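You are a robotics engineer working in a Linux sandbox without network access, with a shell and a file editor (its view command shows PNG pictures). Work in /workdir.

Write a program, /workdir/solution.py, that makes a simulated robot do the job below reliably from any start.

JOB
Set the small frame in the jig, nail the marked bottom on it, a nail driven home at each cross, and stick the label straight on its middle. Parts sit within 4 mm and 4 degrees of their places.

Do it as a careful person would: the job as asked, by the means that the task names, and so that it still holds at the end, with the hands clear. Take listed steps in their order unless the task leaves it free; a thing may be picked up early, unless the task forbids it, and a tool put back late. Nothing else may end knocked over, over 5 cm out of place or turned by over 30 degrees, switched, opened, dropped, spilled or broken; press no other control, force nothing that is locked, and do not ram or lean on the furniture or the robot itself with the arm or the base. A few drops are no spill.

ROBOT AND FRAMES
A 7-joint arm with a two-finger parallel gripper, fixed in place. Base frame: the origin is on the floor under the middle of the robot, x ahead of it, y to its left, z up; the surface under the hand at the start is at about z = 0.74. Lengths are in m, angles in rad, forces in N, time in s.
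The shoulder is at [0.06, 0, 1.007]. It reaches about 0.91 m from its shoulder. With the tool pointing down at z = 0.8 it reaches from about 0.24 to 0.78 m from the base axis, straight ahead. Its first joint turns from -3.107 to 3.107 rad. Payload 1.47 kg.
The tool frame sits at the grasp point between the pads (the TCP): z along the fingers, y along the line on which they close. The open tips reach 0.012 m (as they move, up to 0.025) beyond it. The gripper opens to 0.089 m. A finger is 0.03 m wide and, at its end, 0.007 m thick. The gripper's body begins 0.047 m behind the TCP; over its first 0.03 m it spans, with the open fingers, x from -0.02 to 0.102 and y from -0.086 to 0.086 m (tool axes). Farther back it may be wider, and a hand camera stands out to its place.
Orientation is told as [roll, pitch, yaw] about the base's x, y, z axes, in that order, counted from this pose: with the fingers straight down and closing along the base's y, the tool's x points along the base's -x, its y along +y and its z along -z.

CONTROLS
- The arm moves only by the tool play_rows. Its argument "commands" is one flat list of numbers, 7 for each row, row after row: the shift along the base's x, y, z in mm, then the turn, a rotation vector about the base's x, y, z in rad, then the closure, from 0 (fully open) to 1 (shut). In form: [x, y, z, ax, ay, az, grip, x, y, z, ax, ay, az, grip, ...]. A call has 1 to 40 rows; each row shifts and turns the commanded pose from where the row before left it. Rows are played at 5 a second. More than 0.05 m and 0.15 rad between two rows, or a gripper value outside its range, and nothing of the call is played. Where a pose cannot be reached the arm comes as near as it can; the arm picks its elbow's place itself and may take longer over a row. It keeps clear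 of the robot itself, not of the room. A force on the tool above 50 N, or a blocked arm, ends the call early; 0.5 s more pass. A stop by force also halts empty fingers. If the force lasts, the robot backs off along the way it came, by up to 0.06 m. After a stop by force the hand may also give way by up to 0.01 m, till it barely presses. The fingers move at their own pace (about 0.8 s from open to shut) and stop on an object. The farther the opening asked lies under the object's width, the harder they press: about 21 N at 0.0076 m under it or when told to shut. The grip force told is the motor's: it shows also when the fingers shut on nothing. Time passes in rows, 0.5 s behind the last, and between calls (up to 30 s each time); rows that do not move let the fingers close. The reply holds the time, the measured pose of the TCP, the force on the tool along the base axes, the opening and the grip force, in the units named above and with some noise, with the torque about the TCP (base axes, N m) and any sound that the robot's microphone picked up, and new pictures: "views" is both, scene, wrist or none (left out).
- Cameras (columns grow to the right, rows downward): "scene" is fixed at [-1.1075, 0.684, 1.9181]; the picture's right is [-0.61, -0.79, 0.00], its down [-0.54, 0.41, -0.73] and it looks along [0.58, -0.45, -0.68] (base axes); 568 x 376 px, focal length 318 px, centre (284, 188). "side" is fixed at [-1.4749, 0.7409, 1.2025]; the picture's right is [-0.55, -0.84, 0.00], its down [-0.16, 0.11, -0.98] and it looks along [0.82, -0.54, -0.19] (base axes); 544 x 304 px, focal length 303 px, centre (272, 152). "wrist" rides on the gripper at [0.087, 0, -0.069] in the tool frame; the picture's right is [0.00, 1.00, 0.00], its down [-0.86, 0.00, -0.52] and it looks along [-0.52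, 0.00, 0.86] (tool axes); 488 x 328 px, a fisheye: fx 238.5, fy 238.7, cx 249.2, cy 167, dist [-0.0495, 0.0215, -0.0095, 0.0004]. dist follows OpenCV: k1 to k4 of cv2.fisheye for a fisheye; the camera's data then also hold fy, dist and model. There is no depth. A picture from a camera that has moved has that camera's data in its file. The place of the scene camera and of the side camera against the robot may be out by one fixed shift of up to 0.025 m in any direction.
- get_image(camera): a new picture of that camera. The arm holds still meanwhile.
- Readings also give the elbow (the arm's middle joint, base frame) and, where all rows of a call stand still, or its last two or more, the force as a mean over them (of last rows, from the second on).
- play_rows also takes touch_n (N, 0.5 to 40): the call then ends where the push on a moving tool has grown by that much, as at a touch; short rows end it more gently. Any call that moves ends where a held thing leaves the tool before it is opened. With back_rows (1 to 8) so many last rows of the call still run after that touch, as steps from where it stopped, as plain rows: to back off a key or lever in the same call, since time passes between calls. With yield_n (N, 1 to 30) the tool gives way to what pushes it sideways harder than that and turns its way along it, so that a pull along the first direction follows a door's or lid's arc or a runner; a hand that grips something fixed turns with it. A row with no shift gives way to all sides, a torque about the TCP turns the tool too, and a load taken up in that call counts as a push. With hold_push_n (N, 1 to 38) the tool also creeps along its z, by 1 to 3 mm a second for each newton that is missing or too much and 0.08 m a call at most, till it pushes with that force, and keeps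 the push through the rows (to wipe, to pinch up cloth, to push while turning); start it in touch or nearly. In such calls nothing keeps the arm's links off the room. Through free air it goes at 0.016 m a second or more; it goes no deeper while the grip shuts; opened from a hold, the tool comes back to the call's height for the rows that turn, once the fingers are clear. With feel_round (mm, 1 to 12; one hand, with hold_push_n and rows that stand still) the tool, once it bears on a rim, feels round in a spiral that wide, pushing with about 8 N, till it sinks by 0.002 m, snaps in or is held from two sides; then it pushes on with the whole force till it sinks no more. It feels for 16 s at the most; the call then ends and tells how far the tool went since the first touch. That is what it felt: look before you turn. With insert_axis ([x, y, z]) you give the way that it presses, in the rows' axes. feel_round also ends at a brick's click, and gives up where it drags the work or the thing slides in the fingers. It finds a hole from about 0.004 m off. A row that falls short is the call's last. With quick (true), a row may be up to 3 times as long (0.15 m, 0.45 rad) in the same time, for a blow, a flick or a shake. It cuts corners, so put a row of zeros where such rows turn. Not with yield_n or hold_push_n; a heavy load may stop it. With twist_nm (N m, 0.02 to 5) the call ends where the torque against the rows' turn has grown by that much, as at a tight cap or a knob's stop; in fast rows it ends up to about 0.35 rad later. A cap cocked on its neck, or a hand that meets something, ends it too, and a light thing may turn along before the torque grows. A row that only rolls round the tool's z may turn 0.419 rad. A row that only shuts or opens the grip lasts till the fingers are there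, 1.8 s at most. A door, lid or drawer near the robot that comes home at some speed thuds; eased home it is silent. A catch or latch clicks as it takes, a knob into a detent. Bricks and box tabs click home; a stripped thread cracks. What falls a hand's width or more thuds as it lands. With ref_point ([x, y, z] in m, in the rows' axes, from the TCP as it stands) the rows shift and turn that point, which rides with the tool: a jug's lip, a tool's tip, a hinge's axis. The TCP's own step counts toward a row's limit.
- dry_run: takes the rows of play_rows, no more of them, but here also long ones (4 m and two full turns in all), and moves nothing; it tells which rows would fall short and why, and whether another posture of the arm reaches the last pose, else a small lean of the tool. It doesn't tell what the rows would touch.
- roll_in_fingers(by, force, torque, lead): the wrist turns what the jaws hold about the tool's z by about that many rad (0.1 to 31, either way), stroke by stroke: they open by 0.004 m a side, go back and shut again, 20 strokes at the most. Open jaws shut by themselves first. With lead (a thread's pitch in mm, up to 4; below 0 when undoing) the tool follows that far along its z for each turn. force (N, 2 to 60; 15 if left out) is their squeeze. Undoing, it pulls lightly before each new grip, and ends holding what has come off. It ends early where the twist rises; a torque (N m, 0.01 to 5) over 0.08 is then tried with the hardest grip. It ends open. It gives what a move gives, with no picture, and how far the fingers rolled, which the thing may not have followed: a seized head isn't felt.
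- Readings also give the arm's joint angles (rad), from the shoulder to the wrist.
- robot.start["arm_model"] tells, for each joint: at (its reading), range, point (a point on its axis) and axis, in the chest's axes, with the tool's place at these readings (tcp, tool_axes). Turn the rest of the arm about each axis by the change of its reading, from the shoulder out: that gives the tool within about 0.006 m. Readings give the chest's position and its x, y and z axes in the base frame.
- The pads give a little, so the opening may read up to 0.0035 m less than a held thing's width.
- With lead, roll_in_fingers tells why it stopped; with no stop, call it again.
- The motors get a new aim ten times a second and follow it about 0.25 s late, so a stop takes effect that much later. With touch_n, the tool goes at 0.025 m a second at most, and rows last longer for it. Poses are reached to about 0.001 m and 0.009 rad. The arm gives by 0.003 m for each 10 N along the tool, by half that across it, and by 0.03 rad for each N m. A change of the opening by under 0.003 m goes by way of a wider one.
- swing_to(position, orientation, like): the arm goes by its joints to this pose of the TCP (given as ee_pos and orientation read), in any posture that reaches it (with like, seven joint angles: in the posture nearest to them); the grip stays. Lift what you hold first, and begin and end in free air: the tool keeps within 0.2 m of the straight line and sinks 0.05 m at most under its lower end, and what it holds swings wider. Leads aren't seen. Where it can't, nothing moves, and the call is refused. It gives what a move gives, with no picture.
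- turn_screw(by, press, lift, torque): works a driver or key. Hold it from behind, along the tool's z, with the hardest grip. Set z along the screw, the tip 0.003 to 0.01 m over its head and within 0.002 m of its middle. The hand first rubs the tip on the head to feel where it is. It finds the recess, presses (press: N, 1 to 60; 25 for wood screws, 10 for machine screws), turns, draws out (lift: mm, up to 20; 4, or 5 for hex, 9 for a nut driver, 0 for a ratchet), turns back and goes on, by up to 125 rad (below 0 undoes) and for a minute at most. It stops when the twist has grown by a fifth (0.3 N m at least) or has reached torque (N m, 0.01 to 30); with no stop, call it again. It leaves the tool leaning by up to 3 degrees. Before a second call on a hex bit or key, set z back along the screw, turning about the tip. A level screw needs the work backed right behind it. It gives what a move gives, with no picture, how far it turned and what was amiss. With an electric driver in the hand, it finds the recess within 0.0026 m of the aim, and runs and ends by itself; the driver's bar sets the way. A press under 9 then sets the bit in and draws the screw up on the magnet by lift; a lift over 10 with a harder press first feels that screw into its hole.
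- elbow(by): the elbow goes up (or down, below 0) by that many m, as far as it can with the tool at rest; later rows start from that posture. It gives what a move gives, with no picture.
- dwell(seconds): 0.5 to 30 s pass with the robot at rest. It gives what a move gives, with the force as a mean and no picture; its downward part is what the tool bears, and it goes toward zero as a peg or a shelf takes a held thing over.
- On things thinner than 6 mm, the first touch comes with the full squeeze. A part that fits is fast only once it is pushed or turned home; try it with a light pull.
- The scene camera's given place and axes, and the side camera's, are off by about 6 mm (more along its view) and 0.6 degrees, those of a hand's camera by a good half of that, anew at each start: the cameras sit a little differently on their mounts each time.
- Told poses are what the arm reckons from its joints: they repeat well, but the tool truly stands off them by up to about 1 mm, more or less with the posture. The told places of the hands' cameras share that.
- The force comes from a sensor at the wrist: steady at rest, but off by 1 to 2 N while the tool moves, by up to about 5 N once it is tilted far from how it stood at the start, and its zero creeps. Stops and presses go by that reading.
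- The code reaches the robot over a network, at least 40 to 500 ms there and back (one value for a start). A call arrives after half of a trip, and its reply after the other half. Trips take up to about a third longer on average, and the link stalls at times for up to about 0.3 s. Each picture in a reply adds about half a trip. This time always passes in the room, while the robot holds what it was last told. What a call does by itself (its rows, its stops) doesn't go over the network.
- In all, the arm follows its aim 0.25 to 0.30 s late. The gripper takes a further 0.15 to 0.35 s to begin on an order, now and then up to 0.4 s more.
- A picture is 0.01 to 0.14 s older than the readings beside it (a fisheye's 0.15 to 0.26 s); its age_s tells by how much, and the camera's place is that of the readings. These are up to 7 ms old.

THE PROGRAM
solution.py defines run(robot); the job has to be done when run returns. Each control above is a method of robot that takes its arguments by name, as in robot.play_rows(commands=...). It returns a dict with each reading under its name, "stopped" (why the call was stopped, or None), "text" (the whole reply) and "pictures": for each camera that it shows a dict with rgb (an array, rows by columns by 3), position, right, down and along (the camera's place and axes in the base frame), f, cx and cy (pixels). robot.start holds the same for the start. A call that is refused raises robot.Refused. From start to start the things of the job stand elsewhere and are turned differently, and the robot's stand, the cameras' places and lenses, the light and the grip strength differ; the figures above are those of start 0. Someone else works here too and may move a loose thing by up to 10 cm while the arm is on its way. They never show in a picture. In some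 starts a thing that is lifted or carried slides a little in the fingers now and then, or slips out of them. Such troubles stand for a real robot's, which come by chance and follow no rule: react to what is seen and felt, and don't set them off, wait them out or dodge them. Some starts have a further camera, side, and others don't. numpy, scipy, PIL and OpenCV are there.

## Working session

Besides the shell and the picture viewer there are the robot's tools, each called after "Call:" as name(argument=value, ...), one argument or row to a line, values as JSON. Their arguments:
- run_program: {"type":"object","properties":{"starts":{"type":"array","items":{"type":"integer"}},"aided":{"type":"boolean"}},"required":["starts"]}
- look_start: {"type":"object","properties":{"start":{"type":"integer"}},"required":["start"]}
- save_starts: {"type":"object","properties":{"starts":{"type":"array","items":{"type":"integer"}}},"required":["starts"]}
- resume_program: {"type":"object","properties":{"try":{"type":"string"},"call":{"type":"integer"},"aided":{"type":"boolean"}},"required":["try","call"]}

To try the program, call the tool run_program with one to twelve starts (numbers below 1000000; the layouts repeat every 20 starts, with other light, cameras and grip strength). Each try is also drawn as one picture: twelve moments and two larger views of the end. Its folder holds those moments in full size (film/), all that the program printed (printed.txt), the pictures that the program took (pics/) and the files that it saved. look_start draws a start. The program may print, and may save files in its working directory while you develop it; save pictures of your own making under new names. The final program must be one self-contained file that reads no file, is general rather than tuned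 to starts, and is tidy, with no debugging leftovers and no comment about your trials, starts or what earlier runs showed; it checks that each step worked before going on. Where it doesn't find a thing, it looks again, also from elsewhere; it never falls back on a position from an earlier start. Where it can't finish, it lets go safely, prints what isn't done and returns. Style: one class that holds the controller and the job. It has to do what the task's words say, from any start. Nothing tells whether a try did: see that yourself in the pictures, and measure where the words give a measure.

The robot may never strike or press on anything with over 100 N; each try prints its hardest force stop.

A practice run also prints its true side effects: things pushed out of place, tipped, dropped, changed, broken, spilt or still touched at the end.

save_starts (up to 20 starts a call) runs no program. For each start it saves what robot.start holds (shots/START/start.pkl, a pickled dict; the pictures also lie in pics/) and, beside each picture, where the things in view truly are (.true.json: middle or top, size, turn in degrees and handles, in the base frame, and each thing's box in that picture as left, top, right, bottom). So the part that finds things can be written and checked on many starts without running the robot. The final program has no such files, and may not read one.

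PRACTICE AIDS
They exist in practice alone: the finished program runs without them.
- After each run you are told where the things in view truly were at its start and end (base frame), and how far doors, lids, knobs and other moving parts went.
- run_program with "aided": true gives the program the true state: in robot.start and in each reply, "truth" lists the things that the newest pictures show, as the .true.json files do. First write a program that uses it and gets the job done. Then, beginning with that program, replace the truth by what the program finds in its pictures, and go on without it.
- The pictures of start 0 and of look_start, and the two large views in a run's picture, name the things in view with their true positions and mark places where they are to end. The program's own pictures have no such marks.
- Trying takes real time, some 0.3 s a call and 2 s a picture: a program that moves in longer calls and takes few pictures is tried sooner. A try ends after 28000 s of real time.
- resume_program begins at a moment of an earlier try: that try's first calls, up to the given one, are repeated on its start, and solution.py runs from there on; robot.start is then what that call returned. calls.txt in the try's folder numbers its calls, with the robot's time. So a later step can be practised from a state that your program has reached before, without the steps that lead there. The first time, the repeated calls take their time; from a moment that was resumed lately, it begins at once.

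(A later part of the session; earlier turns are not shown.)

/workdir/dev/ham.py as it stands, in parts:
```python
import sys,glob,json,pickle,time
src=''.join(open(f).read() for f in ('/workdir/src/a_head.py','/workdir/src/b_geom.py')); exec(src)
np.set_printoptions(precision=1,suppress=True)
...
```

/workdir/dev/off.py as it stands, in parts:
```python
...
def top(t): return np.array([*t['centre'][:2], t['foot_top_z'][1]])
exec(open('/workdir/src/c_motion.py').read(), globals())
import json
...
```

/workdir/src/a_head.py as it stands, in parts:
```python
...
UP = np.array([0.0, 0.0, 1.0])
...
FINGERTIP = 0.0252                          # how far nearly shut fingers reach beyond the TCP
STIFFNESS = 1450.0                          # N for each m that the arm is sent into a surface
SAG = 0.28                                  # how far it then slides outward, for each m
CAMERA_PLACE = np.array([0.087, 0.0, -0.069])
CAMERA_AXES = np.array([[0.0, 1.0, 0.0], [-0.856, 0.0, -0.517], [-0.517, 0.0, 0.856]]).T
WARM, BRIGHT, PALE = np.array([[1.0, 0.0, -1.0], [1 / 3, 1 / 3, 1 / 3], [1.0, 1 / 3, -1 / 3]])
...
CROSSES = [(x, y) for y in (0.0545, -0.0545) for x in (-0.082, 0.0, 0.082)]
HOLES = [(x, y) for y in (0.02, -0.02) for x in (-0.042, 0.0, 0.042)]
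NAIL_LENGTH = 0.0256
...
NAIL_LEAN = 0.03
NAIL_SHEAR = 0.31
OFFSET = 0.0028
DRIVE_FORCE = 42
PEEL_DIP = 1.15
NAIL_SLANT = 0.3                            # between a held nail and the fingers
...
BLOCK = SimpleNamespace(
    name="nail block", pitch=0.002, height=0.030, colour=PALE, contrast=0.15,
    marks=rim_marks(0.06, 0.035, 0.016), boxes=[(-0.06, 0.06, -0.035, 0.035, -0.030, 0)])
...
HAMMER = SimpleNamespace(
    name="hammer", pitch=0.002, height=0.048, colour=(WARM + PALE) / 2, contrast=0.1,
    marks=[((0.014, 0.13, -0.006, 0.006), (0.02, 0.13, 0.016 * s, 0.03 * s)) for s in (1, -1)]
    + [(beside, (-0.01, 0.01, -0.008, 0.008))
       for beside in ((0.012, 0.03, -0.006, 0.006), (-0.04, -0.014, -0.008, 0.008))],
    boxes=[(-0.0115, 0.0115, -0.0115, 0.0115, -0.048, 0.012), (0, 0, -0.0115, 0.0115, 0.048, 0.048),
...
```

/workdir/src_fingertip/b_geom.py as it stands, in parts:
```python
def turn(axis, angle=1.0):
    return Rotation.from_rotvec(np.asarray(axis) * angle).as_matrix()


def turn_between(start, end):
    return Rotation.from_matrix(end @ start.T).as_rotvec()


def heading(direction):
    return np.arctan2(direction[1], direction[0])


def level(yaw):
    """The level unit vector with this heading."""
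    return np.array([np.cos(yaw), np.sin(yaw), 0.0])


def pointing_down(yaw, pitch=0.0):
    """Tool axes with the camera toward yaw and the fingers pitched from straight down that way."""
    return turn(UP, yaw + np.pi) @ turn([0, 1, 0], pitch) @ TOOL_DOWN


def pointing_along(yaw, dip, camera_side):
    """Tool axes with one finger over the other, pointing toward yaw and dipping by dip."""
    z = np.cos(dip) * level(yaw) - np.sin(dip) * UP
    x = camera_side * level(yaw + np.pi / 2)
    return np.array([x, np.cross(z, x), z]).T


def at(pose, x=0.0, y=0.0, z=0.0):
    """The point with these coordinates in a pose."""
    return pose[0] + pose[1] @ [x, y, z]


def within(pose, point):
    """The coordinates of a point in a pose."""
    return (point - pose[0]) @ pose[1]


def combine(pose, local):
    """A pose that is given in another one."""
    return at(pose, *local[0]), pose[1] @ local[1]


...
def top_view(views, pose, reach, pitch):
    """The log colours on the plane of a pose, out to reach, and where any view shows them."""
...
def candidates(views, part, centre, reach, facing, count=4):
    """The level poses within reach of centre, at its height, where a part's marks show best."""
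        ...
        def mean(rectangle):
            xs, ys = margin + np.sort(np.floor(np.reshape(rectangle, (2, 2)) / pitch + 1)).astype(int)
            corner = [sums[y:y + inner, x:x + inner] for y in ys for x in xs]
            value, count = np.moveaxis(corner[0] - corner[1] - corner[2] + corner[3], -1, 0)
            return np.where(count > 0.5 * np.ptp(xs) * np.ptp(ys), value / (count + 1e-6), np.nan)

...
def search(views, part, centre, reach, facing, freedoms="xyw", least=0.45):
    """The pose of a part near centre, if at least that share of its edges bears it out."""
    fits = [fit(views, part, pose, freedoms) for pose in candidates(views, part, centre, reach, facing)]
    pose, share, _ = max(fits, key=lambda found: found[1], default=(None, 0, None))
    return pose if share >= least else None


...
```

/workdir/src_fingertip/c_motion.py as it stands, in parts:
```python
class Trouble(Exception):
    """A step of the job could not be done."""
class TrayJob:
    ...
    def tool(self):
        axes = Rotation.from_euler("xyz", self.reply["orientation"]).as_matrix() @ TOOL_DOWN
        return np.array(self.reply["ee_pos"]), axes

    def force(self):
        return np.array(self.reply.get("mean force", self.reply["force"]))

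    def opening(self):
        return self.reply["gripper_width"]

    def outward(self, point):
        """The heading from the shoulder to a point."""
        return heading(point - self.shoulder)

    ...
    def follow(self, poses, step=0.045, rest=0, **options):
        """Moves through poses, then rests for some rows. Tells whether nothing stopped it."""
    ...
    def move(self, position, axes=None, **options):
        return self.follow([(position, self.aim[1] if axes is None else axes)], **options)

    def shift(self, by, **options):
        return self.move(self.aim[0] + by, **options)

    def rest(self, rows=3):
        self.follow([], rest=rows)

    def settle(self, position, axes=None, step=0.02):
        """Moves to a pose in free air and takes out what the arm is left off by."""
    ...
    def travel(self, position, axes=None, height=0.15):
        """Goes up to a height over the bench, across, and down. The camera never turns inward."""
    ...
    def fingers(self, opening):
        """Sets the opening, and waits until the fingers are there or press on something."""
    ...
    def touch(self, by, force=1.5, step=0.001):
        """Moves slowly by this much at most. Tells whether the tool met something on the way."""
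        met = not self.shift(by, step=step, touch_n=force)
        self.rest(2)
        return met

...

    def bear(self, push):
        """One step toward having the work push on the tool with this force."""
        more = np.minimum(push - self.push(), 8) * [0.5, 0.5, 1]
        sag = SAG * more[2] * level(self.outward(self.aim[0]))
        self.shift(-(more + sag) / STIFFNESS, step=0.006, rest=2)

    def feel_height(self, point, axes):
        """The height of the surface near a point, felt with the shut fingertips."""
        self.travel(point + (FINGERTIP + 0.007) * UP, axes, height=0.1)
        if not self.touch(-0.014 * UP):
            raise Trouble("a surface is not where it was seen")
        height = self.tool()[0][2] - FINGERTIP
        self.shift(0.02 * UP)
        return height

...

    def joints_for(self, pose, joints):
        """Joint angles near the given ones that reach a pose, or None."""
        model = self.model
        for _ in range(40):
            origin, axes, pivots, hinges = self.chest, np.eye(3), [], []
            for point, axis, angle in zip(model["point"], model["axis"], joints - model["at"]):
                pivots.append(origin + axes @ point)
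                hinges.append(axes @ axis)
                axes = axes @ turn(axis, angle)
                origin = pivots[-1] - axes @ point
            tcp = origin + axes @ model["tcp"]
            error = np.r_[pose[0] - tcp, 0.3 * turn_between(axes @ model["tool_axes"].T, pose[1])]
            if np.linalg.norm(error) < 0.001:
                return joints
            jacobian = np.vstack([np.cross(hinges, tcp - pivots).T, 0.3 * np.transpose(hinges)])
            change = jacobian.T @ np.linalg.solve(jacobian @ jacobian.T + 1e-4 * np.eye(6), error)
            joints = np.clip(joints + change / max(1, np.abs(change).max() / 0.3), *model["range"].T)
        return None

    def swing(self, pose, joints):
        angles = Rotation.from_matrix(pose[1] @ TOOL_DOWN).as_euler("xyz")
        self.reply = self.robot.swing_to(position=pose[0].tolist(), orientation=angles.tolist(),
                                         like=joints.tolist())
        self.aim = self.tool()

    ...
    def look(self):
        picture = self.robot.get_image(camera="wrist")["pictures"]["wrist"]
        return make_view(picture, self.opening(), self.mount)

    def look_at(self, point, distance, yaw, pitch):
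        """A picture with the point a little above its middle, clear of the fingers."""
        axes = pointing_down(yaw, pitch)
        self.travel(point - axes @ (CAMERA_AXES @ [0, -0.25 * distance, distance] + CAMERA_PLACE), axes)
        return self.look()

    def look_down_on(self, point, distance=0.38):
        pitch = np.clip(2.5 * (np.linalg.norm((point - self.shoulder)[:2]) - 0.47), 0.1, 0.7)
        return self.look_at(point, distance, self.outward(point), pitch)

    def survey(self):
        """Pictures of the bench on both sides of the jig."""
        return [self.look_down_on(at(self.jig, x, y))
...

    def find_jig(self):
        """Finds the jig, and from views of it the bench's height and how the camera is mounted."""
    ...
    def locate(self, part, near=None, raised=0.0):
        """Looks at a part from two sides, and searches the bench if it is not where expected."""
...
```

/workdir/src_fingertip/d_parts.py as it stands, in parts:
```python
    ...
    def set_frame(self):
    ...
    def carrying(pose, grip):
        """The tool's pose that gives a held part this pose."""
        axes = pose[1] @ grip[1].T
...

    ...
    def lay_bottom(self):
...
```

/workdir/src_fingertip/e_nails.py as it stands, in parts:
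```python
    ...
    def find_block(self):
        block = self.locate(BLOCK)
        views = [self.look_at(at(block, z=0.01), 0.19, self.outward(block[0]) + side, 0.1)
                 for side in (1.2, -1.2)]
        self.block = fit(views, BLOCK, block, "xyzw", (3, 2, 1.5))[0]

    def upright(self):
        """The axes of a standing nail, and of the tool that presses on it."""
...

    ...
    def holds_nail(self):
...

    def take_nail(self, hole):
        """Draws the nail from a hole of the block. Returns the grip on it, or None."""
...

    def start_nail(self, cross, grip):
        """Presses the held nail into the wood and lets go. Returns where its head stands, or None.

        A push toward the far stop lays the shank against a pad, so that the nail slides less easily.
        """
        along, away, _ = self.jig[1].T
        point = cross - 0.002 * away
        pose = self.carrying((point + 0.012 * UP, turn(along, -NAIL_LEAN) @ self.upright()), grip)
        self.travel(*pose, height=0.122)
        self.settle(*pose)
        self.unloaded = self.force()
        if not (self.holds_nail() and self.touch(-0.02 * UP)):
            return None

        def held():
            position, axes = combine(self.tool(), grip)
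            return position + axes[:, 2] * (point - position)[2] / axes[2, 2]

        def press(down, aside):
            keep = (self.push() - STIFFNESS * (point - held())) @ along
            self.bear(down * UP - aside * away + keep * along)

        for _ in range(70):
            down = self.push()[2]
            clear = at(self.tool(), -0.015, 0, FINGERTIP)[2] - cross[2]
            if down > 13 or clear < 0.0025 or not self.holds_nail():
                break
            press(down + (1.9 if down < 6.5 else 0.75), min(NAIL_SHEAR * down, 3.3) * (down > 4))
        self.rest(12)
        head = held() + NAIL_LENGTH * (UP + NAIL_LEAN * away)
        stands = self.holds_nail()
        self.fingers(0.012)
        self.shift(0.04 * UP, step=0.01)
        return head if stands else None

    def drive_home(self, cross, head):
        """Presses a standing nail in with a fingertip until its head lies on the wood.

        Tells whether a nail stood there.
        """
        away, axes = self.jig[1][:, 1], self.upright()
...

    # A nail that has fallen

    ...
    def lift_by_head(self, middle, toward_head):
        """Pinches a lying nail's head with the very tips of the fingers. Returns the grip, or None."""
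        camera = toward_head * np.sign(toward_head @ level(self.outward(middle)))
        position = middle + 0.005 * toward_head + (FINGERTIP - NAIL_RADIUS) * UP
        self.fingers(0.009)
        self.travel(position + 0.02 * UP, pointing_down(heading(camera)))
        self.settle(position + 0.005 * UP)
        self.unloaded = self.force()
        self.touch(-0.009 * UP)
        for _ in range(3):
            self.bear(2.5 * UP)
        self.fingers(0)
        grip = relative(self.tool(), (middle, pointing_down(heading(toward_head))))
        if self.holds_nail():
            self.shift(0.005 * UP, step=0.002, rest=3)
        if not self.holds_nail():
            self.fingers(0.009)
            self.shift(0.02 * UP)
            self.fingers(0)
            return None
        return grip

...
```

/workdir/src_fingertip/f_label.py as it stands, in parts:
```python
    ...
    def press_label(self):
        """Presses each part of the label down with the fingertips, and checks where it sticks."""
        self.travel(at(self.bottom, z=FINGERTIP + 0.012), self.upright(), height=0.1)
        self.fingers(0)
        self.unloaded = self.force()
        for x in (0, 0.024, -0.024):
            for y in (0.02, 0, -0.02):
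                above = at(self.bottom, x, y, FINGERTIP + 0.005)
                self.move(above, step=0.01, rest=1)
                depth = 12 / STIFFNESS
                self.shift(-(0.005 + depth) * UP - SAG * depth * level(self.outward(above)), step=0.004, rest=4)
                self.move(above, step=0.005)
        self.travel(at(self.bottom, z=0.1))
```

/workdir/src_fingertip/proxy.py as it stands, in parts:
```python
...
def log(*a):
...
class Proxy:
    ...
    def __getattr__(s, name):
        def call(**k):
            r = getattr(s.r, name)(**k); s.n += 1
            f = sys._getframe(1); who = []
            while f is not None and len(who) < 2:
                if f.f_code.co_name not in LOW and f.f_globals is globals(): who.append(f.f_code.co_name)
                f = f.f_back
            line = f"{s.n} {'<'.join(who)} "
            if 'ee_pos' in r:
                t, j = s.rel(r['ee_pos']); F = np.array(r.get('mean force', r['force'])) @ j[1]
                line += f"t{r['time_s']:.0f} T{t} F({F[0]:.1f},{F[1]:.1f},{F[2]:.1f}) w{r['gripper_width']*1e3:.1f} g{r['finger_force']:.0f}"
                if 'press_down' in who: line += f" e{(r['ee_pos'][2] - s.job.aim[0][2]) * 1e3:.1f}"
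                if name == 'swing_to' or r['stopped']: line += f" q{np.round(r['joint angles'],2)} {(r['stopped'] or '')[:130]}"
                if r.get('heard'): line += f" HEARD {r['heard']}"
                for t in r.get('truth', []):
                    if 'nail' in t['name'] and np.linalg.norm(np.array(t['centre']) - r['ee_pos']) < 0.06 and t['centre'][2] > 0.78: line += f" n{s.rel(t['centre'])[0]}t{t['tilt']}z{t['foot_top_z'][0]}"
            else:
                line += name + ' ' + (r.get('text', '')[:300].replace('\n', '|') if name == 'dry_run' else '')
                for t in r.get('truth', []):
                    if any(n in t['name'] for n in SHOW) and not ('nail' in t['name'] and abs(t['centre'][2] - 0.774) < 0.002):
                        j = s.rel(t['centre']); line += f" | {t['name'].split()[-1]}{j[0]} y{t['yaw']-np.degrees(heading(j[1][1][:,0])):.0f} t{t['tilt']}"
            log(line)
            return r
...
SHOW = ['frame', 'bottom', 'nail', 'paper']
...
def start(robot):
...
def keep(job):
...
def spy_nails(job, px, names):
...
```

```bash
cd /workdir; python3 - <<'E'
p='/workdir/src/a_head.py'; s=open(p).read()
s=s.replace('''STIFFNESS = 1450.0                          # N for each m that the arm is sent into a surface
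SAG = 0.28                                  # how far it then slides outward, for each m
''','''JOINT_STIFFNESS = np.array([1500, 1500, 1000, 1000, 1000, 800, 800])    # N m for each rad
TOOL_GIVE = np.array([0.00015, 0.00015, 0.0003])                        # m for each N, in its axes
PALM = 0.0475                               # how far the gripper's body lies behind the TCP
''')
s=s.replace("OFFSET = 0.0028\nDRIVE_FORCE = 42\n","DRIVE_FORCE = 47\n")
open(p,'w').write(s)

p='/workdir/src/c_motion.py'; s=open(p).read()
i=s.index('    def bear(self'); j=s.index('    def feel_height')
s=s[:i]+'''    def bear(self, more, shift=0.0, **options):
        """Changes the work's push on the tool by this force, allowing for how the arm gives."""
        (_, axes), jacobian = self.kinematics(np.array(self.reply["joint angles"]))
        give = jacobian @ (more @ jacobian[:3] / JOINT_STIFFNESS)
        position = self.aim[0] + shift - give[:3] - axes @ (TOOL_GIVE * (more @ axes))
        return self.move(position, turn(-give[3:]) @ self.aim[1], step=0.006, rest=2, **options)

'''+s[j:]
i=s.index('    def joints_for'); j=s.index('    def swing(')
s=s[:i]+'''    def kinematics(self, joints):
        """The tool's pose at these joint angles, and how it shifts and turns with each of them."""
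        model = self.model
        origin, axes, pivots, hinges = self.chest, np.eye(3), [], []
        for point, axis, angle in zip(model["point"], model["axis"], joints - model["at"]):
            pivots.append(origin + axes @ point)
            hinges.append(axes @ axis)
            axes = axes @ turn(axis, angle)
            origin = pivots[-1] - axes @ point
        tcp = origin + axes @ model["tcp"]
        jacobian = np.hstack([np.cross(hinges, tcp - pivots), hinges]).T
        return (tcp, axes @ model["tool_axes"].T), jacobian

    def joints_for(self, pose, joints):
        """The joint angles, starting from the given ones, that come nearest to a pose."""
        weights = np.repeat([1, 0.3], 3)
        for _ in range(40):
            (tcp, axes), jacobian = self.kinematics(joints)
            error = weights * np.r_[pose[0] - tcp, turn_between(axes, pose[1])]
            if np.linalg.norm(error) < 0.001:
                break
            jacobian = weights[:, None] * jacobian
            change = jacobian.T @ np.linalg.solve(jacobian @ jacobian.T + 1e-4 * np.eye(6), error)
            change /= max(1, np.abs(change).max() / 0.3)
            joints = np.clip(joints + change, *self.model["range"].T)
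        return joints

'''+s[j:]
open(p,'w').write(s)

p='/workdir/src/f_label.py'; s=open(p).read()
s=s.replace('''                depth = 12 / STIFFNESS
                self.shift(-(0.005 + depth) * UP - SAG * depth * level(self.outward(above)), step=0.004, rest=4)
                self.move(above, step=0.005)
''','''                self.bear(14 * UP, -0.005 * UP)
                self.rest(2)
                self.move(above, self.upright(), step=0.005)
''')
open(p,'w').write(s)

p='/workdir/src/e_nails.py'; s=open(p).read()
i=s.index('    def start_nail'); j=s.index('    # A nail that has fallen')
s=s[:i]+'''    def start_nail(self, cross, grip):
        """Presses the held nail into the wood and lets go. Tells whether it stands.

        A push toward the far stop lays the shank against a pad, so that the nail slides less easily.
        """
        along, away, _ = self.jig[1].T
        point = cross - 0.002 * away
        pose = self.carrying((point + 0.012 * UP, turn(along, -NAIL_LEAN) @ self.upright()), grip)
        self.travel(*pose, height=0.125)
        self.settle(*pose)
        self.unloaded = self.force()
        if not (self.holds_nail() and self.touch(-0.02 * UP)):
            return False

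        def press(more, aside):
            position, axes = combine(self.tool(), grip)
            tip = position + axes[:, 2] * (point - position)[2] / axes[2, 2]
            self.bear(more * UP - 0.8 * (aside + self.push() @ away) * away,
                      0.5 * ((point - tip) @ along) * along, **({'views': 'wrist'} if self.push()[2] > 8 else {}))

        for _ in range(70):
            down = self.push()[2]
            clear = at(self.tool(), -0.015, 0, FINGERTIP)[2] - cross[2]
            if down > self.top or clear < 0.0025 or not self.holds_nail():
                break
            press(2.5 if down < 6.5 else 1.1, min(NAIL_SHEAR * down, self.top * 0.26) * (down > 4))
        self.follow([], rest=6, views='wrist'); log('   release')
        if self.release >= 1:
            for _ in range(2):
                self.bear(-0.8 * self.push() * [1, 1, 0], views='wrist')
        if self.release >= 2:
            for _ in range(2):
                self.bear(-0.8 * (self.push() - 2 * UP), views='wrist')
        self.fingers(0.012)
        self.shift(0.04 * UP, step=0.01)
        return self.nail_stands(cross)

    def nail_stands(self, cross):
        """Whether a look from aslant shows a nail upright on a cross."""
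        x, y, _ = within(self.bottom, cross)
        camera, axes = at(self.bottom, x + 0.075, y + 0.045 * np.sign(y), 0.14), self.upright()
        self.travel(camera - axes @ CAMERA_PLACE, axes, height=0.12)
        view = self.look()
        plane = pointing_along(heading(cross - view.pose[0]), 0, 1)
        colours = top_view([view], (cross + 0.014 * UP, plane), 0.008, 0.0004)[0] @ PALE
        columns = colours.mean(0)
        log('RES   stands', np.round(np.median(columns) - columns[6:-6].min(), 2), np.argmin(columns[6:-6]) - 14)
        return np.median(columns) - columns[6:-6].min() > 0.15

    # The hammer

    def find_hammer(self):
        along, away = (heading(axis) for axis in self.jig[1].T[:2])
        centre = np.r_[self.block[0][:2], self.bench + HAMMER.height]
        for attempt in range(3):
            if attempt:
                self.overview = self.survey()
            for place, _ in candidates(self.overview, HAMMER, centre, 0.3, along, 1 + attempt):
                views = [self.look_at(place, 0.2, away + side, pitch)
                         for side, pitch in ((0, 0.5), (-1.3, -0.3), (-1.3, 0.3))]
                hammer = search(views, HAMMER, place, 0.03, along, "xyw")
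                if hammer is not None:
                    return hammer
        raise Trouble("the hammer was not found")

    def holds_hammer(self):
        return 0.019 < self.opening() < 0.026

    def take_hammer(self):
        """Grips the hammer's head with the peen against the palm. Returns the tool's pose there."""
        for _ in range(3):
            self.fingers(0)
            position, axes = self.find_hammer()
            top = position + HAMMER.boxes[1][5] * UP
            self.fingers(0.045)
            self.travel(top + 0.035 * UP, pointing_down(heading(axes[:, 0])))
            if self.move(top - (PALM - 0.004) * UP, step=0.005, touch_n=3) and self.touch(-0.008 * UP, 2):
                self.aim = self.tool()
                self.fingers(0)
                if self.holds_hammer():
                    return self.tool()
                self.fingers(0.045)
            self.move(top + 0.05 * UP, step=0.02)
        raise Trouble("the hammer could not be gripped")

    def carry_hammer(self, position, axes):
        self.travel(position, axes, height=self.bottom[0][2] + NAIL_LENGTH + 0.056 - self.bench)
        if not self.holds_hammer():
            raise Trouble("the hammer slipped from the fingers")

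    def drive_nails(self, crosses):
        """Drives the nails that stand on these crosses. Returns the crosses that still lack one."""
        stand = self.take_hammer()
        reach = stand[0][2] - self.bench
        self.shift(0.03 * UP, step=0.01)
        left = [cross for cross in crosses if not self.drive_home(cross, reach)]
        self.carry_hammer(stand[0] + 0.02 * UP, stand[1])
        self.settle(stand[0] + 0.012 * UP)
        self.touch(-0.016 * UP, 3, 0.002)
        self.fingers(0.045)
        self.shift(0.09 * UP, step=0.02)
        return left

    def drive_home(self, cross, reach):
        """Presses a nail in with the hammer's face. Tells whether it stood there and is home."""
        axes = self.upright()
        self.carry_hammer(cross + (reach + NAIL_LENGTH + 0.003) * UP, axes)
        self.unloaded = self.force()
        if not self.touch(-0.012 * UP, step=0.0006):
            return False
        heights = [self.tool()[0][2]]
        for step in range(60):
            push = self.push()
            self.bear(np.r_[-0.4 * push[:2] * (step > 3), min(DRIVE_FORCE - push[2], 7)], **({'views': 'wrist'} if step < 5 else {}))
            heights.append(self.tool()[0][2])
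            if step > 8 and heights[-4] - heights[-1] < 0.00015:
                break
        proud = heights[-1] - reach - cross[2]
        log('RES   proud', round(proud * 1e3, 1), 'sunk', round((heights[0] - heights[-1]) * 1e3, 1), 'steps', step)
        self.move(np.r_[self.tool()[0][:2], heights[0]], axes, step=0.01)
        return proud < 0.002

'''+s[j:]
s=s.replace("            self.bear(2.5 * UP)\n","            self.bear((2.5 - self.push()[2]) * UP)\n")
open(p,'w').write(s)
E
cat > src/t_ham.py <<'E'
class TimeUp(Exception): pass
def capped(job, px, limit):
    f = job.follow
    def g(*a, **k):
        if job.reply['time_s'] > limit: raise TimeUp()
        return f(*a, **k)
    job.follow = g
def run(robot):
    job, px = start(robot); capped(job, px, 1100)
    spy_nails(job, px, ('start_nail', 'drive_home'))
    try:
        job.find_jig(); job.set_frame(); job.lay_bottom(); keep(job); log('RES parts', px.n, job.reply['time_s'])
        job.find_block(); stand = []; k0 = int(abs(robot.start['joint angles'][0]) * 1000 + job.reply['time_s'])
        for k, (hole, (x, y)) in enumerate(zip(HOLES, CROSSES)):
            job.release, job.top = (k + k0) % 3, (13, 16)[(k + k0) % 2]; log('RES variant', job.release, job.top)
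            cross = at(job.bottom, x, y)
            try:
                grip = job.take_nail(hole)
                if grip is not None and job.start_nail(cross, grip): stand.append(cross)
            except Trouble as e: log('RES TROUBLE', e)
        keep(job); log('RES started', px.n, job.reply['time_s']); SHOW.append('hammer')
        job.drive_nails(stand)
        job.look_down_on(job.jig[0], 0.2)
    except (Trouble, TimeUp) as e: log('RES TROUBLE', repr(e))
E
python3 - <<'E'
p='/workdir/src/e_nails.py'; s=open(p).read()
s=s.replace("""        block = self.locate(BLOCK)
""","""        position, axes = self.locate(BLOCK)
        block = (np.r_[position[:2], self.bench + BLOCK.height], turn(UP, heading(axes[:, 0])))
""")
open(p,'w').write(s)
p='/workdir/src/proxy.py'; s=open(p).read()
s=s.replace("< 0.06 and t['centre'][2] > 0.78","< 0.07 and t['centre'][2] > 0.78").replace("if 'press_down' in who:","if 'drive_home' in who:")
open(p,'w').write(s)
E
bash build.sh t_ham.py; python3 - <<'E'
import sys; sys.path.insert(0,'/workdir'); import solution as S, numpy as np
print(S.pointing_along(0.3,0,1))
E
```

```text
undefined: []
[[-0.2955  0.      0.9553]
 [ 0.9553 -0.      0.2955]
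 [ 0.      1.      0.    ]]
```

Call:
run_program(
  starts=[0,1,2,3,4,5,6,7,8,11,12,260],
  aided=true,
)

```text
start 0: the program ran to its end; ended at 916 s after 566 calls; force stops 0; side effects: none; picture: runs/091_start0/film.png
truly, at the start (base frame, m): small frame middle [0.034, 0.636, 0.763], turned -62.0 degrees; marked bottom middle [0.154, 0.748, 0.788], turned -45.0 degrees; paper label middle [0.655, 0.373, 0.816], turned -27.0 degrees; peen hammer middle [0.436, 0.17, 0.788], turned -45.0 degrees; label feeder middle [0.679, 0.42, 0.777], turned -27.0 degrees
truly, at the end (base frame, m): small frame middle [0.324, 0.493, 0.775], turned -45.0 degrees; marked bottom middle [0.323, 0.492, 0.801], turned -45.0 degrees; wire nail middle [0.465, 0.288, 0.774], turned -44.0 degrees; wire nail middle [0.324, 0.648, 0.741], turned -156.0 degrees; peen hammer middle [0.435, 0.17, 0.788], turned -45.0 degrees; leaflet middle [0.48, 0.782, 0.873], turned -48.0 degrees; label feeder middle [0.679, 0.42, 0.777], turned -27.0 degrees

start 1: the program ran to its end; ended at 840 s after 560 calls; force stops 0; side effects: none; picture: runs/091_start1/film.png
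truly, at the start (base frame, m): small frame middle [0.13, 0.555, 0.763], turned 138.0 degrees; marked bottom middle [0.26, 0.713, 0.788], turned -45.0 degrees; paper label middle [0.773, 0.341, 0.816], turned -23.0 degrees; peen hammer middle [0.542, 0.134, 0.788], turned -45.0 degrees
truly, at the end (base frame, m): small frame middle [0.43, 0.457, 0.775], turned 135.0 degrees; marked bottom middle [0.429, 0.458, 0.801], turned -45.0 degrees; wire nail middle [0.453, 0.469, 0.805], turned -147.0 degrees; paper label middle [0.773, 0.341, 0.816], turned -23.0 degrees; peen hammer middle [0.542, 0.134, 0.788], turned -45.0 degrees; leaflet middle [0.522, 0.746, 0.873], turned -53.0 degrees; label feeder middle [0.793, 0.39, 0.777], turned -23.0 degrees

start 2: the program ran to its end; ended at 728 s after 505 calls; force stops 0; side effects: none; picture: runs/091_start2/film.png
truly, at the start (base frame, m): small frame middle [0.076, 0.488, 0.763], turned 152.0 degrees; marked bottom middle [0.19, 0.642, 0.788], turned -45.0 degrees; paper label middle [0.666, 0.262, 0.816], turned -32.0 degrees; leaflet middle [0.528, 0.607, 0.873], turned -52.0 degrees; peen hammer middle [0.471, 0.063, 0.788], turned -45.0 degrees
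truly, at the end (base frame, m): small frame middle [0.358, 0.387, 0.775], turned 135.0 degrees; marked bottom middle [0.359, 0.388, 0.801], turned -45.0 degrees; wire nail middle [0.255, 0.417, 0.805], turned 31.0 degrees; wire nail middle [0.388, 0.283, 0.805], turned 60.0 degrees; wire nail middle [0.385, 0.449, 0.792], turned 134.0 degrees; paper label middle [0.666, 0.262, 0.816], turned -32.0 degrees; peen hammer middle [0.471, 0.064, 0.788], turned -45.0 degrees; leaflet middle [0.528, 0.607, 0.873], turned -52.0 degrees; label feeder middle [0.694, 0.307, 0.777], turned -32.0 degrees

start 3: the program ran to its end; ended at 1004 s after 626 calls; force stops 0; side effects: none; picture: runs/091_start3/film.png
truly, at the start (base frame, m): small frame middle [0.139, 0.549, 0.763], turned 133.0 degrees; marked bottom middle [0.26, 0.642, 0.788], turned -45.0 degrees; paper label middle [0.736, 0.224, 0.816], turned -37.0 degrees
truly, at the end (base frame, m): small frame middle [0.43, 0.386, 0.775], turned 135.0 degrees; marked bottom middle [0.43, 0.387, 0.801], turned -45.0 degrees; paper label middle [0.736, 0.224, 0.816], turned -37.0 degrees; peen hammer middle [0.541, 0.063, 0.788], turned -45.0 degrees; leaflet middle [0.558, 0.621, 0.873], turned -47.0 degrees; label feeder middle [0.768, 0.266, 0.777], turned -37.0 degrees

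start 4: the program ran to its end; ended at 1023 s after 644 calls; force stops 0; side effects: none; picture: runs/091_start4/film.png
truly, at the start (base frame, m): small frame middle [0.164, 0.59, 0.763], turned -37.0 degrees; marked bottom middle [0.296, 0.677, 0.788], turned -45.0 degrees; paper label middle [0.731, 0.302, 0.816], turned -61.0 degrees; peen hammer middle [0.577, 0.099, 0.788], turned -45.0 degrees
truly, at the end (base frame, m): small frame middle [0.465, 0.422, 0.775], turned -45.0 degrees; marked bottom middle [0.466, 0.422, 0.801], turned -45.0 degrees; paper label middle [0.731, 0.302, 0.816], turned -61.0 degrees; peen hammer middle [0.577, 0.098, 0.788], turned -45.0 degrees; leaflet middle [0.65, 0.673, 0.873], turned -51.0 degrees; label feeder middle [0.778, 0.327, 0.777], turned -61.0 degrees

start 5: the program ran to its end; ended at 985 s after 569 calls; force stops 0; side effects: none; picture: runs/091_start5/film.png
truly, at the start (base frame, m): small frame middle [0.042, 0.583, 0.763], turned 126.0 degrees; marked bottom middle [0.19, 0.713, 0.788], turned -45.0 degrees; paper label middle [0.673, 0.287, 0.816], turned -31.0 degrees; peen hammer middle [0.471, 0.134, 0.788], turned -45.0 degrees
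truly, at the end (base frame, m): small frame middle [0.359, 0.457, 0.775], turned 135.0 degrees; marked bottom middle [0.36, 0.457, 0.801], turned -45.0 degrees; wire nail middle [0.316, 0.427, 0.805], turned -156.0 degrees; wire nail middle [0.331, 0.562, 0.805], turned -147.0 degrees; wire nail middle [0.436, 0.406, 0.806], turned 118.0 degrees; paper label middle [0.673, 0.287, 0.816], turned -31.0 degrees; peen hammer middle [0.471, 0.134, 0.788], turned -45.0 degrees; leaflet middle [0.568, 0.667, 0.873], turned -46.0 degrees; label feeder middle [0.7, 0.332, 0.777], turned -31.0 degrees

start 6: the program ran to its end; ended at 849 s after 585 calls; force stops 0; side effects: none; picture: runs/091_start6/film.png
truly, at the start (base frame, m): small frame middle [0.12, 0.494, 0.763], turned -46.0 degrees; marked bottom middle [0.225, 0.607, 0.788], turned -45.0 degrees; paper label middle [0.693, 0.254, 0.816], turned -40.0 degrees; peen hammer middle [0.506, 0.028, 0.788], turned -45.0 degrees; label feeder middle [0.727, 0.294, 0.777], turned -40.0 degrees
truly, at the end (base frame, m): small frame middle [0.394, 0.351, 0.775], turned -45.0 degrees; marked bottom middle [0.394, 0.351, 0.801], turned -45.0 degrees; paper label middle [0.693, 0.254, 0.816], turned -40.0 degrees; peen hammer middle [0.506, 0.028, 0.788], turned -45.0 degrees; leaflet middle [0.558, 0.565, 0.873], turned -44.0 degrees; label feeder middle [0.727, 0.294, 0.777], turned -40.0 degrees

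start 7: the program ran to its end; ended at 1102 s after 622 calls; force stops 0; side effects: nj hammer is still touched; picture: runs/091_start7/film.png
truly, at the start (base frame, m): small frame middle [0.088, 0.655, 0.763], turned 138.0 degrees; marked bottom middle [0.26, 0.713, 0.788], turned -45.0 degrees; paper label middle [0.698, 0.315, 0.816], turned -78.0 degrees
truly, at the end (base frame, m): small frame middle [0.429, 0.457, 0.775], turned 135.0 degrees; marked bottom middle [0.43, 0.457, 0.801], turned -45.0 degrees; paper label middle [0.698, 0.315, 0.816], turned -78.0 degrees; peen hammer middle [0.521, 0.292, 0.87], turned -45.0 degrees; label feeder middle [0.749, 0.326, 0.777], turned -78.0 degrees; leaflet middle [0.583, 0.72, 0.873], turned -57.0 degrees

start 8: the program ran to its end; ended at 868 s after 575 calls; force stops 0; side effects: none; picture: runs/091_start8/film.png
truly, at the start (base frame, m): small frame middle [0.408, 0.472, 0.763], turned -72.0 degrees; marked bottom middle [0.588, 0.42, 0.788], turned -90.0 degrees; paper label middle [0.6, -0.155, 0.816], turned -101.0 degrees; peen hammer middle [0.378, -0.188, 0.788], turned -90.0 degrees; label feeder middle [0.652, -0.165, 0.777], turned -101.0 degrees
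truly, at the end (base frame, m): small frame middle [0.527, 0.119, 0.775], turned -90.0 degrees; marked bottom middle [0.527, 0.12, 0.801], turned -90.0 degrees; wire nail middle [0.474, 0.118, 0.805], turned 69.0 degrees; wire nail middle [0.579, 0.2, 0.792], turned -90.0 degrees; wire nail middle [0.576, 0.049, 0.805], turned 162.0 degrees; paper label middle [0.6, -0.155, 0.816], turned -101.0 degrees; peen hammer middle [0.378, -0.188, 0.788], turned -89.0 degrees; label feeder middle [0.652, -0.165, 0.777], turned -101.0 degrees; leaflet middle [0.806, 0.239, 0.873], turned -86.0 degrees

start 11: the program ran to its end; ended at 840 s after 558 calls; force stops 0; side effects: none; picture: runs/091_start11/film.png
truly, at the start (base frame, m): small frame middle [0.352, 0.428, 0.763], turned 68.0 degrees; marked bottom middle [0.538, 0.42, 0.788], turned -90.0 degrees; paper label middle [0.599, -0.175, 0.816], turned -117.0 degrees; peen hammer middle [0.328, -0.188, 0.788], turned -90.0 degrees; label feeder middle [0.646, -0.199, 0.777], turned -117.0 degrees
truly, at the end (base frame, m): small frame middle [0.477, 0.119, 0.775], turned 90.0 degrees; marked bottom middle [0.478, 0.119, 0.801], turned -90.0 degrees; wire nail middle [0.53, 0.201, 0.792], turned -90.0 degrees; paper label middle [0.599, -0.175, 0.816], turned -117.0 degrees; peen hammer middle [0.328, -0.188, 0.788], turned -90.0 degrees; leaflet middle [0.741, 0.219, 0.873], turned -85.0 degrees; label feeder middle [0.646, -0.199, 0.777], turned -117.0 degrees

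start 12: the program ran to its end; ended at 708 s after 454 calls; force stops 0; side effects: none; picture: runs/091_start12/film.png
truly, at the start (base frame, m): small frame middle [0.187, 0.601, 0.763], turned 165.0 degrees; marked bottom middle [0.296, 0.748, 0.788], turned -45.0 degrees; paper label middle [0.751, 0.422, 0.816], turned -72.0 degrees
truly, at the end (base frame, m): small frame middle [0.464, 0.493, 0.775], turned 135.0 degrees; marked bottom middle [0.466, 0.492, 0.801], turned -45.0 degrees; wire nail middle [0.46, 0.572, 0.805], turned -38.0 degrees; wire nail middle [0.504, 0.531, 0.813], turned -45.0 degrees; wire nail middle [0.564, 0.49, 0.803], turned 44.0 degrees; paper label middle [0.751, 0.422, 0.816], turned -72.0 degrees; peen hammer middle [0.576, 0.171, 0.788], turned -46.0 degrees; leaflet middle [0.567, 0.747, 0.873], turned -50.0 degrees; label feeder middle [0.801, 0.438, 0.777], turned -72.0 degrees

start 260: the program ran to its end; ended at 98 s after 58 calls; force stops 0; side effects: none; picture: runs/091_start260/film.png
truly, at the start (base frame, m): small frame middle [0.034, 0.636, 0.763], turned -62.0 degrees; marked bottom middle [0.154, 0.748, 0.788], turned -45.0 degrees; paper label middle [0.655, 0.373, 0.816], turned -27.0 degrees; peen hammer middle [0.436, 0.17, 0.788], turned -45.0 degrees
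truly, at the end (base frame, m): small frame middle [0.187, 0.552, 0.799], turned -50.0 degrees; marked bottom middle [0.154, 0.748, 0.788], turned -45.0 degrees; paper label middle [0.655, 0.373, 0.816], turned -27.0 degrees
```

```bash
cd /workdir; cat > dev/var.py <<'E'
import re,sys,glob
for d in sorted(glob.glob(f'/workdir/runs/{sys.argv[1]}*')):
    L=open(d+'/log.txt').read().split('\n'); print('==',d[-12:])
    idx=[i for i,l in enumerate(L) if l.startswith('RES variant')]
    for i in idx:
        out=[]; g=0; last=None; st=''
        for m in L[i+1:]:
            if m.startswith('RES   stands'): st=m[6:]; continue
            if m.startswith('RES'): res=m; break
            if m.startswith('   release'): out.append('|')
            if 'start_nail' in m and ' T(' in m:
                T=[float(x) for x in re.search(r'T\(([^)]*)\)',m).group(1).split(',')]; F=[float(x) for x in re.search(r'F\(([^)]*)\)',m).group(1).split(',')]
                g=max(g,int(re.search(r' g(\d+)',m).group(1)))
                ns=[([float(x) for x in a.split(',')],t,z) for a,t,z in re.findall(r' n\(([^)]*)\)t(\d+)z([\d.]+)',m)]
                if not ns: continue
                n,t,z=min(ns,key=lambda q:abs(q[0][0]-T[0])+abs(q[0][1]-T[1])); dep=round(804-float(z)*1e3)
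                if dep!=last or '|' in out: out.append(f"{F[2]:.1f},{F[1]:.0f}:d{dep}")
                last=dep
        r=re.search(r'-> (\w+).*?(t\d+ \[[\d.]+|None$)',res)
        print(L[i][12:],f'g{g}',' '.join(out),st,r.groups() if r else res)
E
python3 dev/var.py 091 | cut -c1-220
```

```text
== s/091_start0
2 13 g18 9.3,-2:d0 10.8,-2:d1 10.8,-3:d2 14.1,-5:d3 | 13.2,-1:d3 13.2,-1:d3 5.5,-0:d3 3.2,-1:d3 0.6,-0:d3 0.1,-0:d3 -0.1,-0:d3 stands 0.55 -4 ('ok', 'None')
0 16 g18 9.7,-1:d0 11.7,-3:d2 12.0,-4:d3 9.7,-3:d2 13.3,-3:d3 14.5,-4:d4 | -0.0,-0:d4 -0.2,-0:d4 0.0,0:d4 stands 0.54 0 ('ok', 'None')
1 13 g19 8.3,-1:d0 10.5,-2:d1 10.7,-2:d2 10.8,-3:d1 10.9,-4:d2 12.0,-4:d3 12.9,-3:d4 | 12.3,-2:d4 12.0,-1:d4 0.3,-0:d4 0.1,-0:d4 0.2,-1:d4 stands 0.52 0 ('ok', 'None')
2 16 g18 8.5,-1:d0 10.1,-2:d1 9.4,-3:d0 10.4,-4:d1 11.3,-3:d2 11.9,-3:d3 14.9,-6:d4 | 13.0,-3:d4 12.5,-1:d5 5.7,-0:d5 3.1,-0:d5 3.4,-1:d5 3.4,-1:d5 0.0,-0:d5 stands 0.51 -3 ('ok', 'None')
0 13 g0   RES variant 1 16
1 16 g19 8.3,-1:d0 10.3,-3:d1 10.4,-2:d2 12.2,-3:d3 14.3,-4:d4 12.9,-3:d5 | 12.2,-3:d5 11.5,-1:d5 0.9,-0:d5 0.8,-0:d5 0.2,-0:d5 stands 0.5 -2 ('ok', 'None')
== s/091_start1
0 16 g26 9.2,0:d0 10.6,-1:d2 12.8,-2:d3 16.9,-3:d4 | 1.2,-0:d4 0.2,1:d4 0.5,1:d4 stands 0.5 -1 ('ok', 'None')
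1 13 g25 9.2,-1:d0 11.0,-2:d2 13.7,-2:d3 | 13.4,-2:d3 13.4,-0:d3 0.7,1:d0 0.3,1:d0 0.2,1:d2 stands 0.02 -9 ('ok', 'None')
2 16 g25 8.6,-1:d0 11.1,-1:d1 11.5,-2:d2 13.6,-3:d3 16.4,-4:d4 | 15.9,-2:d4 15.3,-0:d4 7.6,-1:d4 3.6,1:d4 1.5,1:d4 0.2,0:d4 0.0,0:d4 stands 0.57 1 ('ok', 'None')
0 13 g25 9.2,-1:d0 11.1,-3:d1 11.2,-2:d2 | 0.2,-0:d0 0.1,-0:d0 0.0,-0:d2 stands 0.09 4 ('ok', 'None')
1 16 g25 9.3,-1:d0 10.8,-1:d2 12.8,-3:d3 16.0,-4:d4 | 15.6,-2:d4 14.8,-1:d4 0.5,-0:d4 0.0,0:d4 -0.1,0:d4 stands 0.59 0 ('ok', 'None')
2 13 g25 8.0,-2:d0 11.1,-2:d1 10.8,-2:d2 14.5,-3:d3 | 14.0,-2:d3 13.2,-0:d3 5.8,1:d3 2.8,0:d3 0.7,0:d3 -0.1,0:d3 -0.2,0:d3 stands 0.63 1 ('ok', 'None')
== /091_start11
0 16 g25 9.4,-2:d0 11.0,-2:d1 11.2,-2:d2 11.9,-4:d3 14.4,-5:d4 13.6,-5:d5 | 0.2,-1:d4 0.1,-1:d4 -0.2,-0:d4 stands 0.47 0 ('ok', 'None')
1 13 g26 10.0,-2:d0 10.3,-2:d2 11.7,-4:d3 12.8,-4:d4 13.5,-4:d5 | 12.5,-2:d5 11.8,-1:d5 0.4,-0:d5 0.0,-1:d5 -0.2,-1:d5 stands 0.47 4 ('ok', 'None')
2 16 g23   ('False', 'None')
0 13 g25 9.1,-2:d2 10.0,-3:d0 11.9,-4:d2 | 0.4,-1:d2 0.3,-1:d2 -0.1,-1:d2 stands 0.57 1 ('ok', 'None')
1 16 g25 8.8,-1:d0 10.9,-2:d1 10.2,-2:d2 9.4,-3:d0 11.7,-4:d2 12.2,-4:d3 13.1,-4:d4 12.9,-5:d5 | 12.2,-2:d5 10.9,-1:d5 1.8,-1:d5 2.0,-1:d5 0.2,-1:d5 stands 0.54 -3 ('ok', 'None')
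2 13 g25 9.8,-2:d1 10.7,-2:d2 14.1,-4:d3 | 13.8,-3:d3 12.8,-1:d3 4.8,-1:d0 1.7,-1:d0 0.7,-1:d1 0.2,-1:d1 stands 0.32 9 ('ok', 'None')
== /091_start12
0 13 g25   RES TROUBLE the arm does not reach where it has to go
1 16 g26 8.7,-1:d0 11.6,-2:d2 14.4,-3:d3 16.6,-4:d4 | 14.9,-2:d4 15.0,-2:d4 0.8,-1:d4 0.7,-0:d4 0.0,-0:d4 0.1,0:d4 stands 0.0 -1 ('ok', 't4 [0.8')
2 13 g26 9.9,-2:d0 10.7,-1:d1 10.9,-2:d2 13.3,-3:d3 | 12.9,-1:d3 12.7,-1:d3 5.5,-0:d0 4.8,-2:d0 0.7,-0:d1 0.4,-0:d2 stands 1.24 -14 ('ok', 't93 [0.801')
0 16 g26 9.6,-1:d0 9.8,-2:d1 12.6,-3:d2 14.7,-5:d3 15.6,-4:d4 17.2,-5:d5 | 0.5,-0:d5 0.2,-0:d5 0.3,-0:d5 stands 0.52 -4 ('ok', 'None')
1 13 g25 8.9,-1:d0 10.6,-2:d1 12.0,-2:d2 | 13.0,-2:d3 13.0,-2:d3 0.7,-0:d1 0.6,-0:d1 stands 0.05 3 ('ok', 'None')
2 16 g26 9.2,-2:d0 10.6,-2:d1 11.8,-2:d2 13.7,-4:d3 | 15.6,-2:d4 15.4,-1:d4 7.8,-2:d4 3.6,0:d4 1.5,-0:d4 0.8,-0:d4 0.9,-0:d4 stands 0.54 -1 ('ok', 'None')
== s/091_start2
1 16 g26 9.2,-2:d1 11.3,-2:d2 13.8,-4:d3 16.3,-4:d4 | 16.1,-2:d4 15.9,-1:d4 0.4,0:d4 0.1,0:d4 -0.1,0:d4 stands 0.34 0 ('ok', 'None')
2 13 g26 8.8,-1:d0 10.4,-2:d2 13.1,-2:d3 | 13.2,-2:d3 12.5,-1:d3 5.5,0:d3 stands 0.01 -11 ('ok', 'None')
0 16 g26 8.5,-0:d0 10.1,-2:d1 11.3,-2:d2 13.3,-3:d3 | stands 0.37 4 ('ok', 'None')
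1 13 g26 10.5,-2:d1 11.0,-2:d2 14.2,-4:d3 | 14.1,-2:d3 12.5,-0:d2 0.3,0:d0 0.2,0:d0 stands 0.17 7 ('ok', 'None')
2 16 g26 8.5,-0:d0 8.6,-1:d2 13.9,-4:d3 15.2,-3:d4 15.7,-4:d5 15.9,-4:d6 | stands 0.44 0 ('ok', 'None')
0 13 g26 9.9,-2:d1 10.3,-2:d2 14.0,-3:d3 | -0.2,0:d0 -0.2,0:d0 stands 0.04 5 ('ok', 'None')
== 091_start260
== s/091_start3
2 16 g23 8.4,-1:d0 10.8,-2:d2 13.9,-4:d3 15.3,-4:d4 15.0,-3:d5 | 14.9,-1:d5 14.5,-1:d6 7.0,-1:d6 3.1,-0:d6 1.1,-0:d6 0.1,-0:d6 -0.1,-0:d6 stands 0.51 -1 ('ok', 'None')
0 13 g23 9.5,-2:d0 10.5,-3:d2 12.9,-4:d3 | 0.1,-0:d2 -0.1,-0:d2 -0.2,-0:d2 stands 0.52 2 ('ok', 'None')
1 16 g22 8.0,-1:d0 10.9,-2:d1 10.0,-3:d2 14.1,-4:d3 | 16.3,-3:d4 15.6,-2:d4 0.0,-0:d4 -0.1,0:d4 -0.4,0:d4 stands 0.54 5 ('ok', 'None')
2 13 g23 8.3,-2:d0 9.7,-2:d1 10.0,-2:d2 13.0,-3:d3 | 12.9,-2:d3 12.1,0:d3 4.7,-1:d3 2.7,-0:d3 1.1,-0:d3 -0.3,-0:d3 -0.1,-0:d3 stands 0.57 1 ('ok', 'None')
0 16 g23 7.8,-1:d0 10.6,-3:d2 13.5,-4:d3 14.3,-4:d4 14.8,-4:d5 14.6,-3:d6 | -0.2,0:d6 -0.4,0:d6 -0.5,0:d6 stands 0.54 0 ('ok', 'None')
1 13 g23 9.5,-2:d0 10.8,-2:d2 12.5,-3:d3 | 12.5,-2:d3 12.4,-2:d3 -0.2,0:d3 -0.5,0:d3 -0.7,0:d3 stands 0.56 0 ('ok', 'None')
== s/091_start4
0 13 g25 8.5,-1:d0 10.3,-2:d1 10.4,-1:d2 13.5,-3:d3 | -0.2,0:d3 -0.4,0:d3 -0.7,1:d3 stands 0.48 0 ('ok', 'None')
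1 16 g26 7.5,-0:d0 10.4,-2:d1 11.2,-1:d2 12.7,-4:d3 16.4,-3:d4 | 14.9,-2:d4 14.8,-1:d4 -0.6,1:d4 -0.7,1:d4 -0.8,1:d4 stands 0.52 1 ('ok', 'None')
2 13 g25 8.4,-1:d0 10.1,-2:d1 10.1,-2:d0 10.6,-1:d2 | 12.2,-0:d3 11.8,-0:d3 4.8,0:d3 2.1,1:d3 0.2,1:d3 -0.6,1:d3 -0.7,1:d3 stands 0.48 3 ('ok', 'None')
0 16 g25 8.8,-1:d0 10.3,-1:d1 10.3,-2:d2 13.2,-3:d3 14.4,-2:d4 14.5,-4:d5 16.1,-3:d6 | -0.6,1:d6 -0.6,1:d6 -0.8,1:d6 stands 0.58 2 ('ok', 'None')
1 13 g26 9.2,-2:d0 10.4,-1:d2 | 11.6,-1:d2 11.3,-1:d3 -0.4,0:d2 -0.7,1:d2 -0.7,0:d2 stands 0.55 3 ('ok', 'None')
2 16 g25 9.4,-2:d0 10.0,-1:d2 13.3,-3:d3 14.4,-3:d4 15.0,-2:d5 | 14.3,-1:d5 13.6,0:d6 6.3,1:d6 2.9,1:d6 1.8,0:d6 0.7,0:d6 -0.9,1:d6 stands 0.53 -1 ('ok', 'None')
== s/091_start5
1 13 g21 | 12.1,-1:d3 0.4,0:d1 0.3,0:d1 0.5,0:d1 stands 0.21 -14 ('ok', 'None')
2 16 g22 13.0,-3:d4 13.9,-4:d5 14.5,-4:d6 | 14.1,-1:d6 15.1,-2:d6 6.2,-0:d6 3.5,-0:d6 3.4,-1:d6 3.0,-0:d6 0.0,0:d6 stands 0.4 3 ('ok', 'None')
0 13 g22 8.7,-1:d0 13.5,-3:d3 10.3,-2:d2 | 0.0,1:d1 -0.1,1:d1 stands 0.19 -14 ('ok', 'None')
1 16 g22 13.8,-4:d4 13.7,-2:d5 14.7,-3:d6 | 14.8,-3:d6 13.9,1:d6 0.2,1:d6 -0.3,1:d6 -0.3,0:d6 stands 0.45 1 ('ok', 'None')
2 13 g22 | 3.8,0:d0 2.7,0:d0 0.3,0:d1 -0.5,1:d1 stands 0.4 3 ('ok', 'None')
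0 16 g22 8.7,-0:d1 11.6,-2:d4 12.0,-3:d5 13.4,-3:d6 | -0.5,1:d6 -0.8,1:d6 -0.7,1:d6 stands 0.48 4 ('ok', 'None')
== s/091_start6
1 16 g25 11.0,-1:d0 13.0,-2:d1 12.7,-1:d2 17.3,-4:d3 17.9,-4:d4 | 18.0,-1:d4 17.6,-0:d5 2.3,1:d4 2.0,1:d4 1.9,1:d4 stands 0.43 2 ('ok', 'None')
2 13 g25 11.7,-1:d0 12.1,-1:d2 | 14.4,-1:d2 14.1,-0:d2 6.7,1:d0 4.3,-0:d0 2.3,0:d0 2.1,1:d0 stands 0.04 -9 ('ok', 'None')
0 16 g25 11.2,-0:d0 12.9,-2:d1 13.0,-2:d2 16.2,-3:d3 17.6,-3:d4 | 2.1,0:d4 2.0,0:d4 1.7,0:d4 stands 0.45 -1 ('ok', 'None')
1 13 g25 12.1,-1:d1 12.7,-2:d2 16.3,-4:d3 | 15.7,-2:d3 15.0,-0:d3 2.0,0:d3 1.8,0:d3 1.8,0:d3 stands 0.56 0 ('ok', 'None')
2 16 g25 12.2,-2:d0 12.2,-2:d2 15.2,-4:d3 16.9,-3:d4 17.1,-4:d5 | 17.1,-3:d5 17.2,-2:d6 8.3,0:d6 5.1,0:d6 3.2,-0:d6 2.0,0:d6 2.3,0:d6 stands 0.53 3 ('ok', 'None')
0 13 g26 10.6,-2:d0 12.6,-2:d1 12.7,-2:d2 16.2,-3:d3 | 2.3,0:d3 2.1,0:d3 2.0,0:d3 stands 0.53 3 ('ok', 'None')
== s/091_start7
2 13 g26 | stands 0.49 0 ('ok', 'None')
0 16 g26 | stands 0.47 1 ('ok', 'None')
1 13 g25 | stands 0.6 5 ('ok', 'None')
2 16 g26 | stands 0.54 2 ('ok', 'None')
0 13 g25 | stands 0.55 -1 ('ok', 'None')
1 16 g26 | stands 0.55 1 ('ok', 'None')
== s/091_start8
1 13 g25 8.8,-1:d0 12.0,-2:d2 | 13.0,-2:d3 12.9,0:d3 0.4,1:d3 0.0,1:d3 -0.1,1:d3 stands 0.53 3 ('ok', 'None')
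2 16 g26 8.4,-0:d0 12.1,-3:d2 14.1,-3:d3 15.8,-4:d4 | 15.0,-1:d4 14.6,-1:d4 5.8,1:d4 3.0,1:d4 1.2,1:d4 0.1,1:d4 -0.1,0:d4 stands 0.55 3 ('ok', 'None')
0 13 g26 9.2,-1:d0 10.8,-2:d1 12.5,-3:d2 | 0.8,-0:d1 0.3,0:d1 0.3,-0:d1 stands 0.2 -10 ('ok', 'None')
1 16 g25 8.7,-1:d0 10.9,-2:d1 12.2,-2:d2 14.1,-3:d3 14.3,-4:d4 15.7,-3:d5 | 15.6,-1:d6 14.8,-0:d6 0.2,1:d6 0.0,0:d6 0.4,0:d6 stands 0.58 5 ('ok', 'None')
2 13 g25 9.1,-1:d0 10.4,-3:d2 14.9,-3:d3 | 12.3,-2:d3 14.2,-2:d3 4.6,1:d3 2.9,0:d3 1.0,0:d3 0.0,-0:d3 0.1,0:d3 stands 0.65 4 ('ok', 'None')
0 16 g26 9.4,-1:d0 10.5,-3:d2 13.3,-3:d3 14.6,-4:d4 15.3,-3:d5 16.0,-4:d6 | 0.5,0:d6 0.3,0:d6 0.5,0:d6 stands 0.62 2 ('ok', 'None')
```

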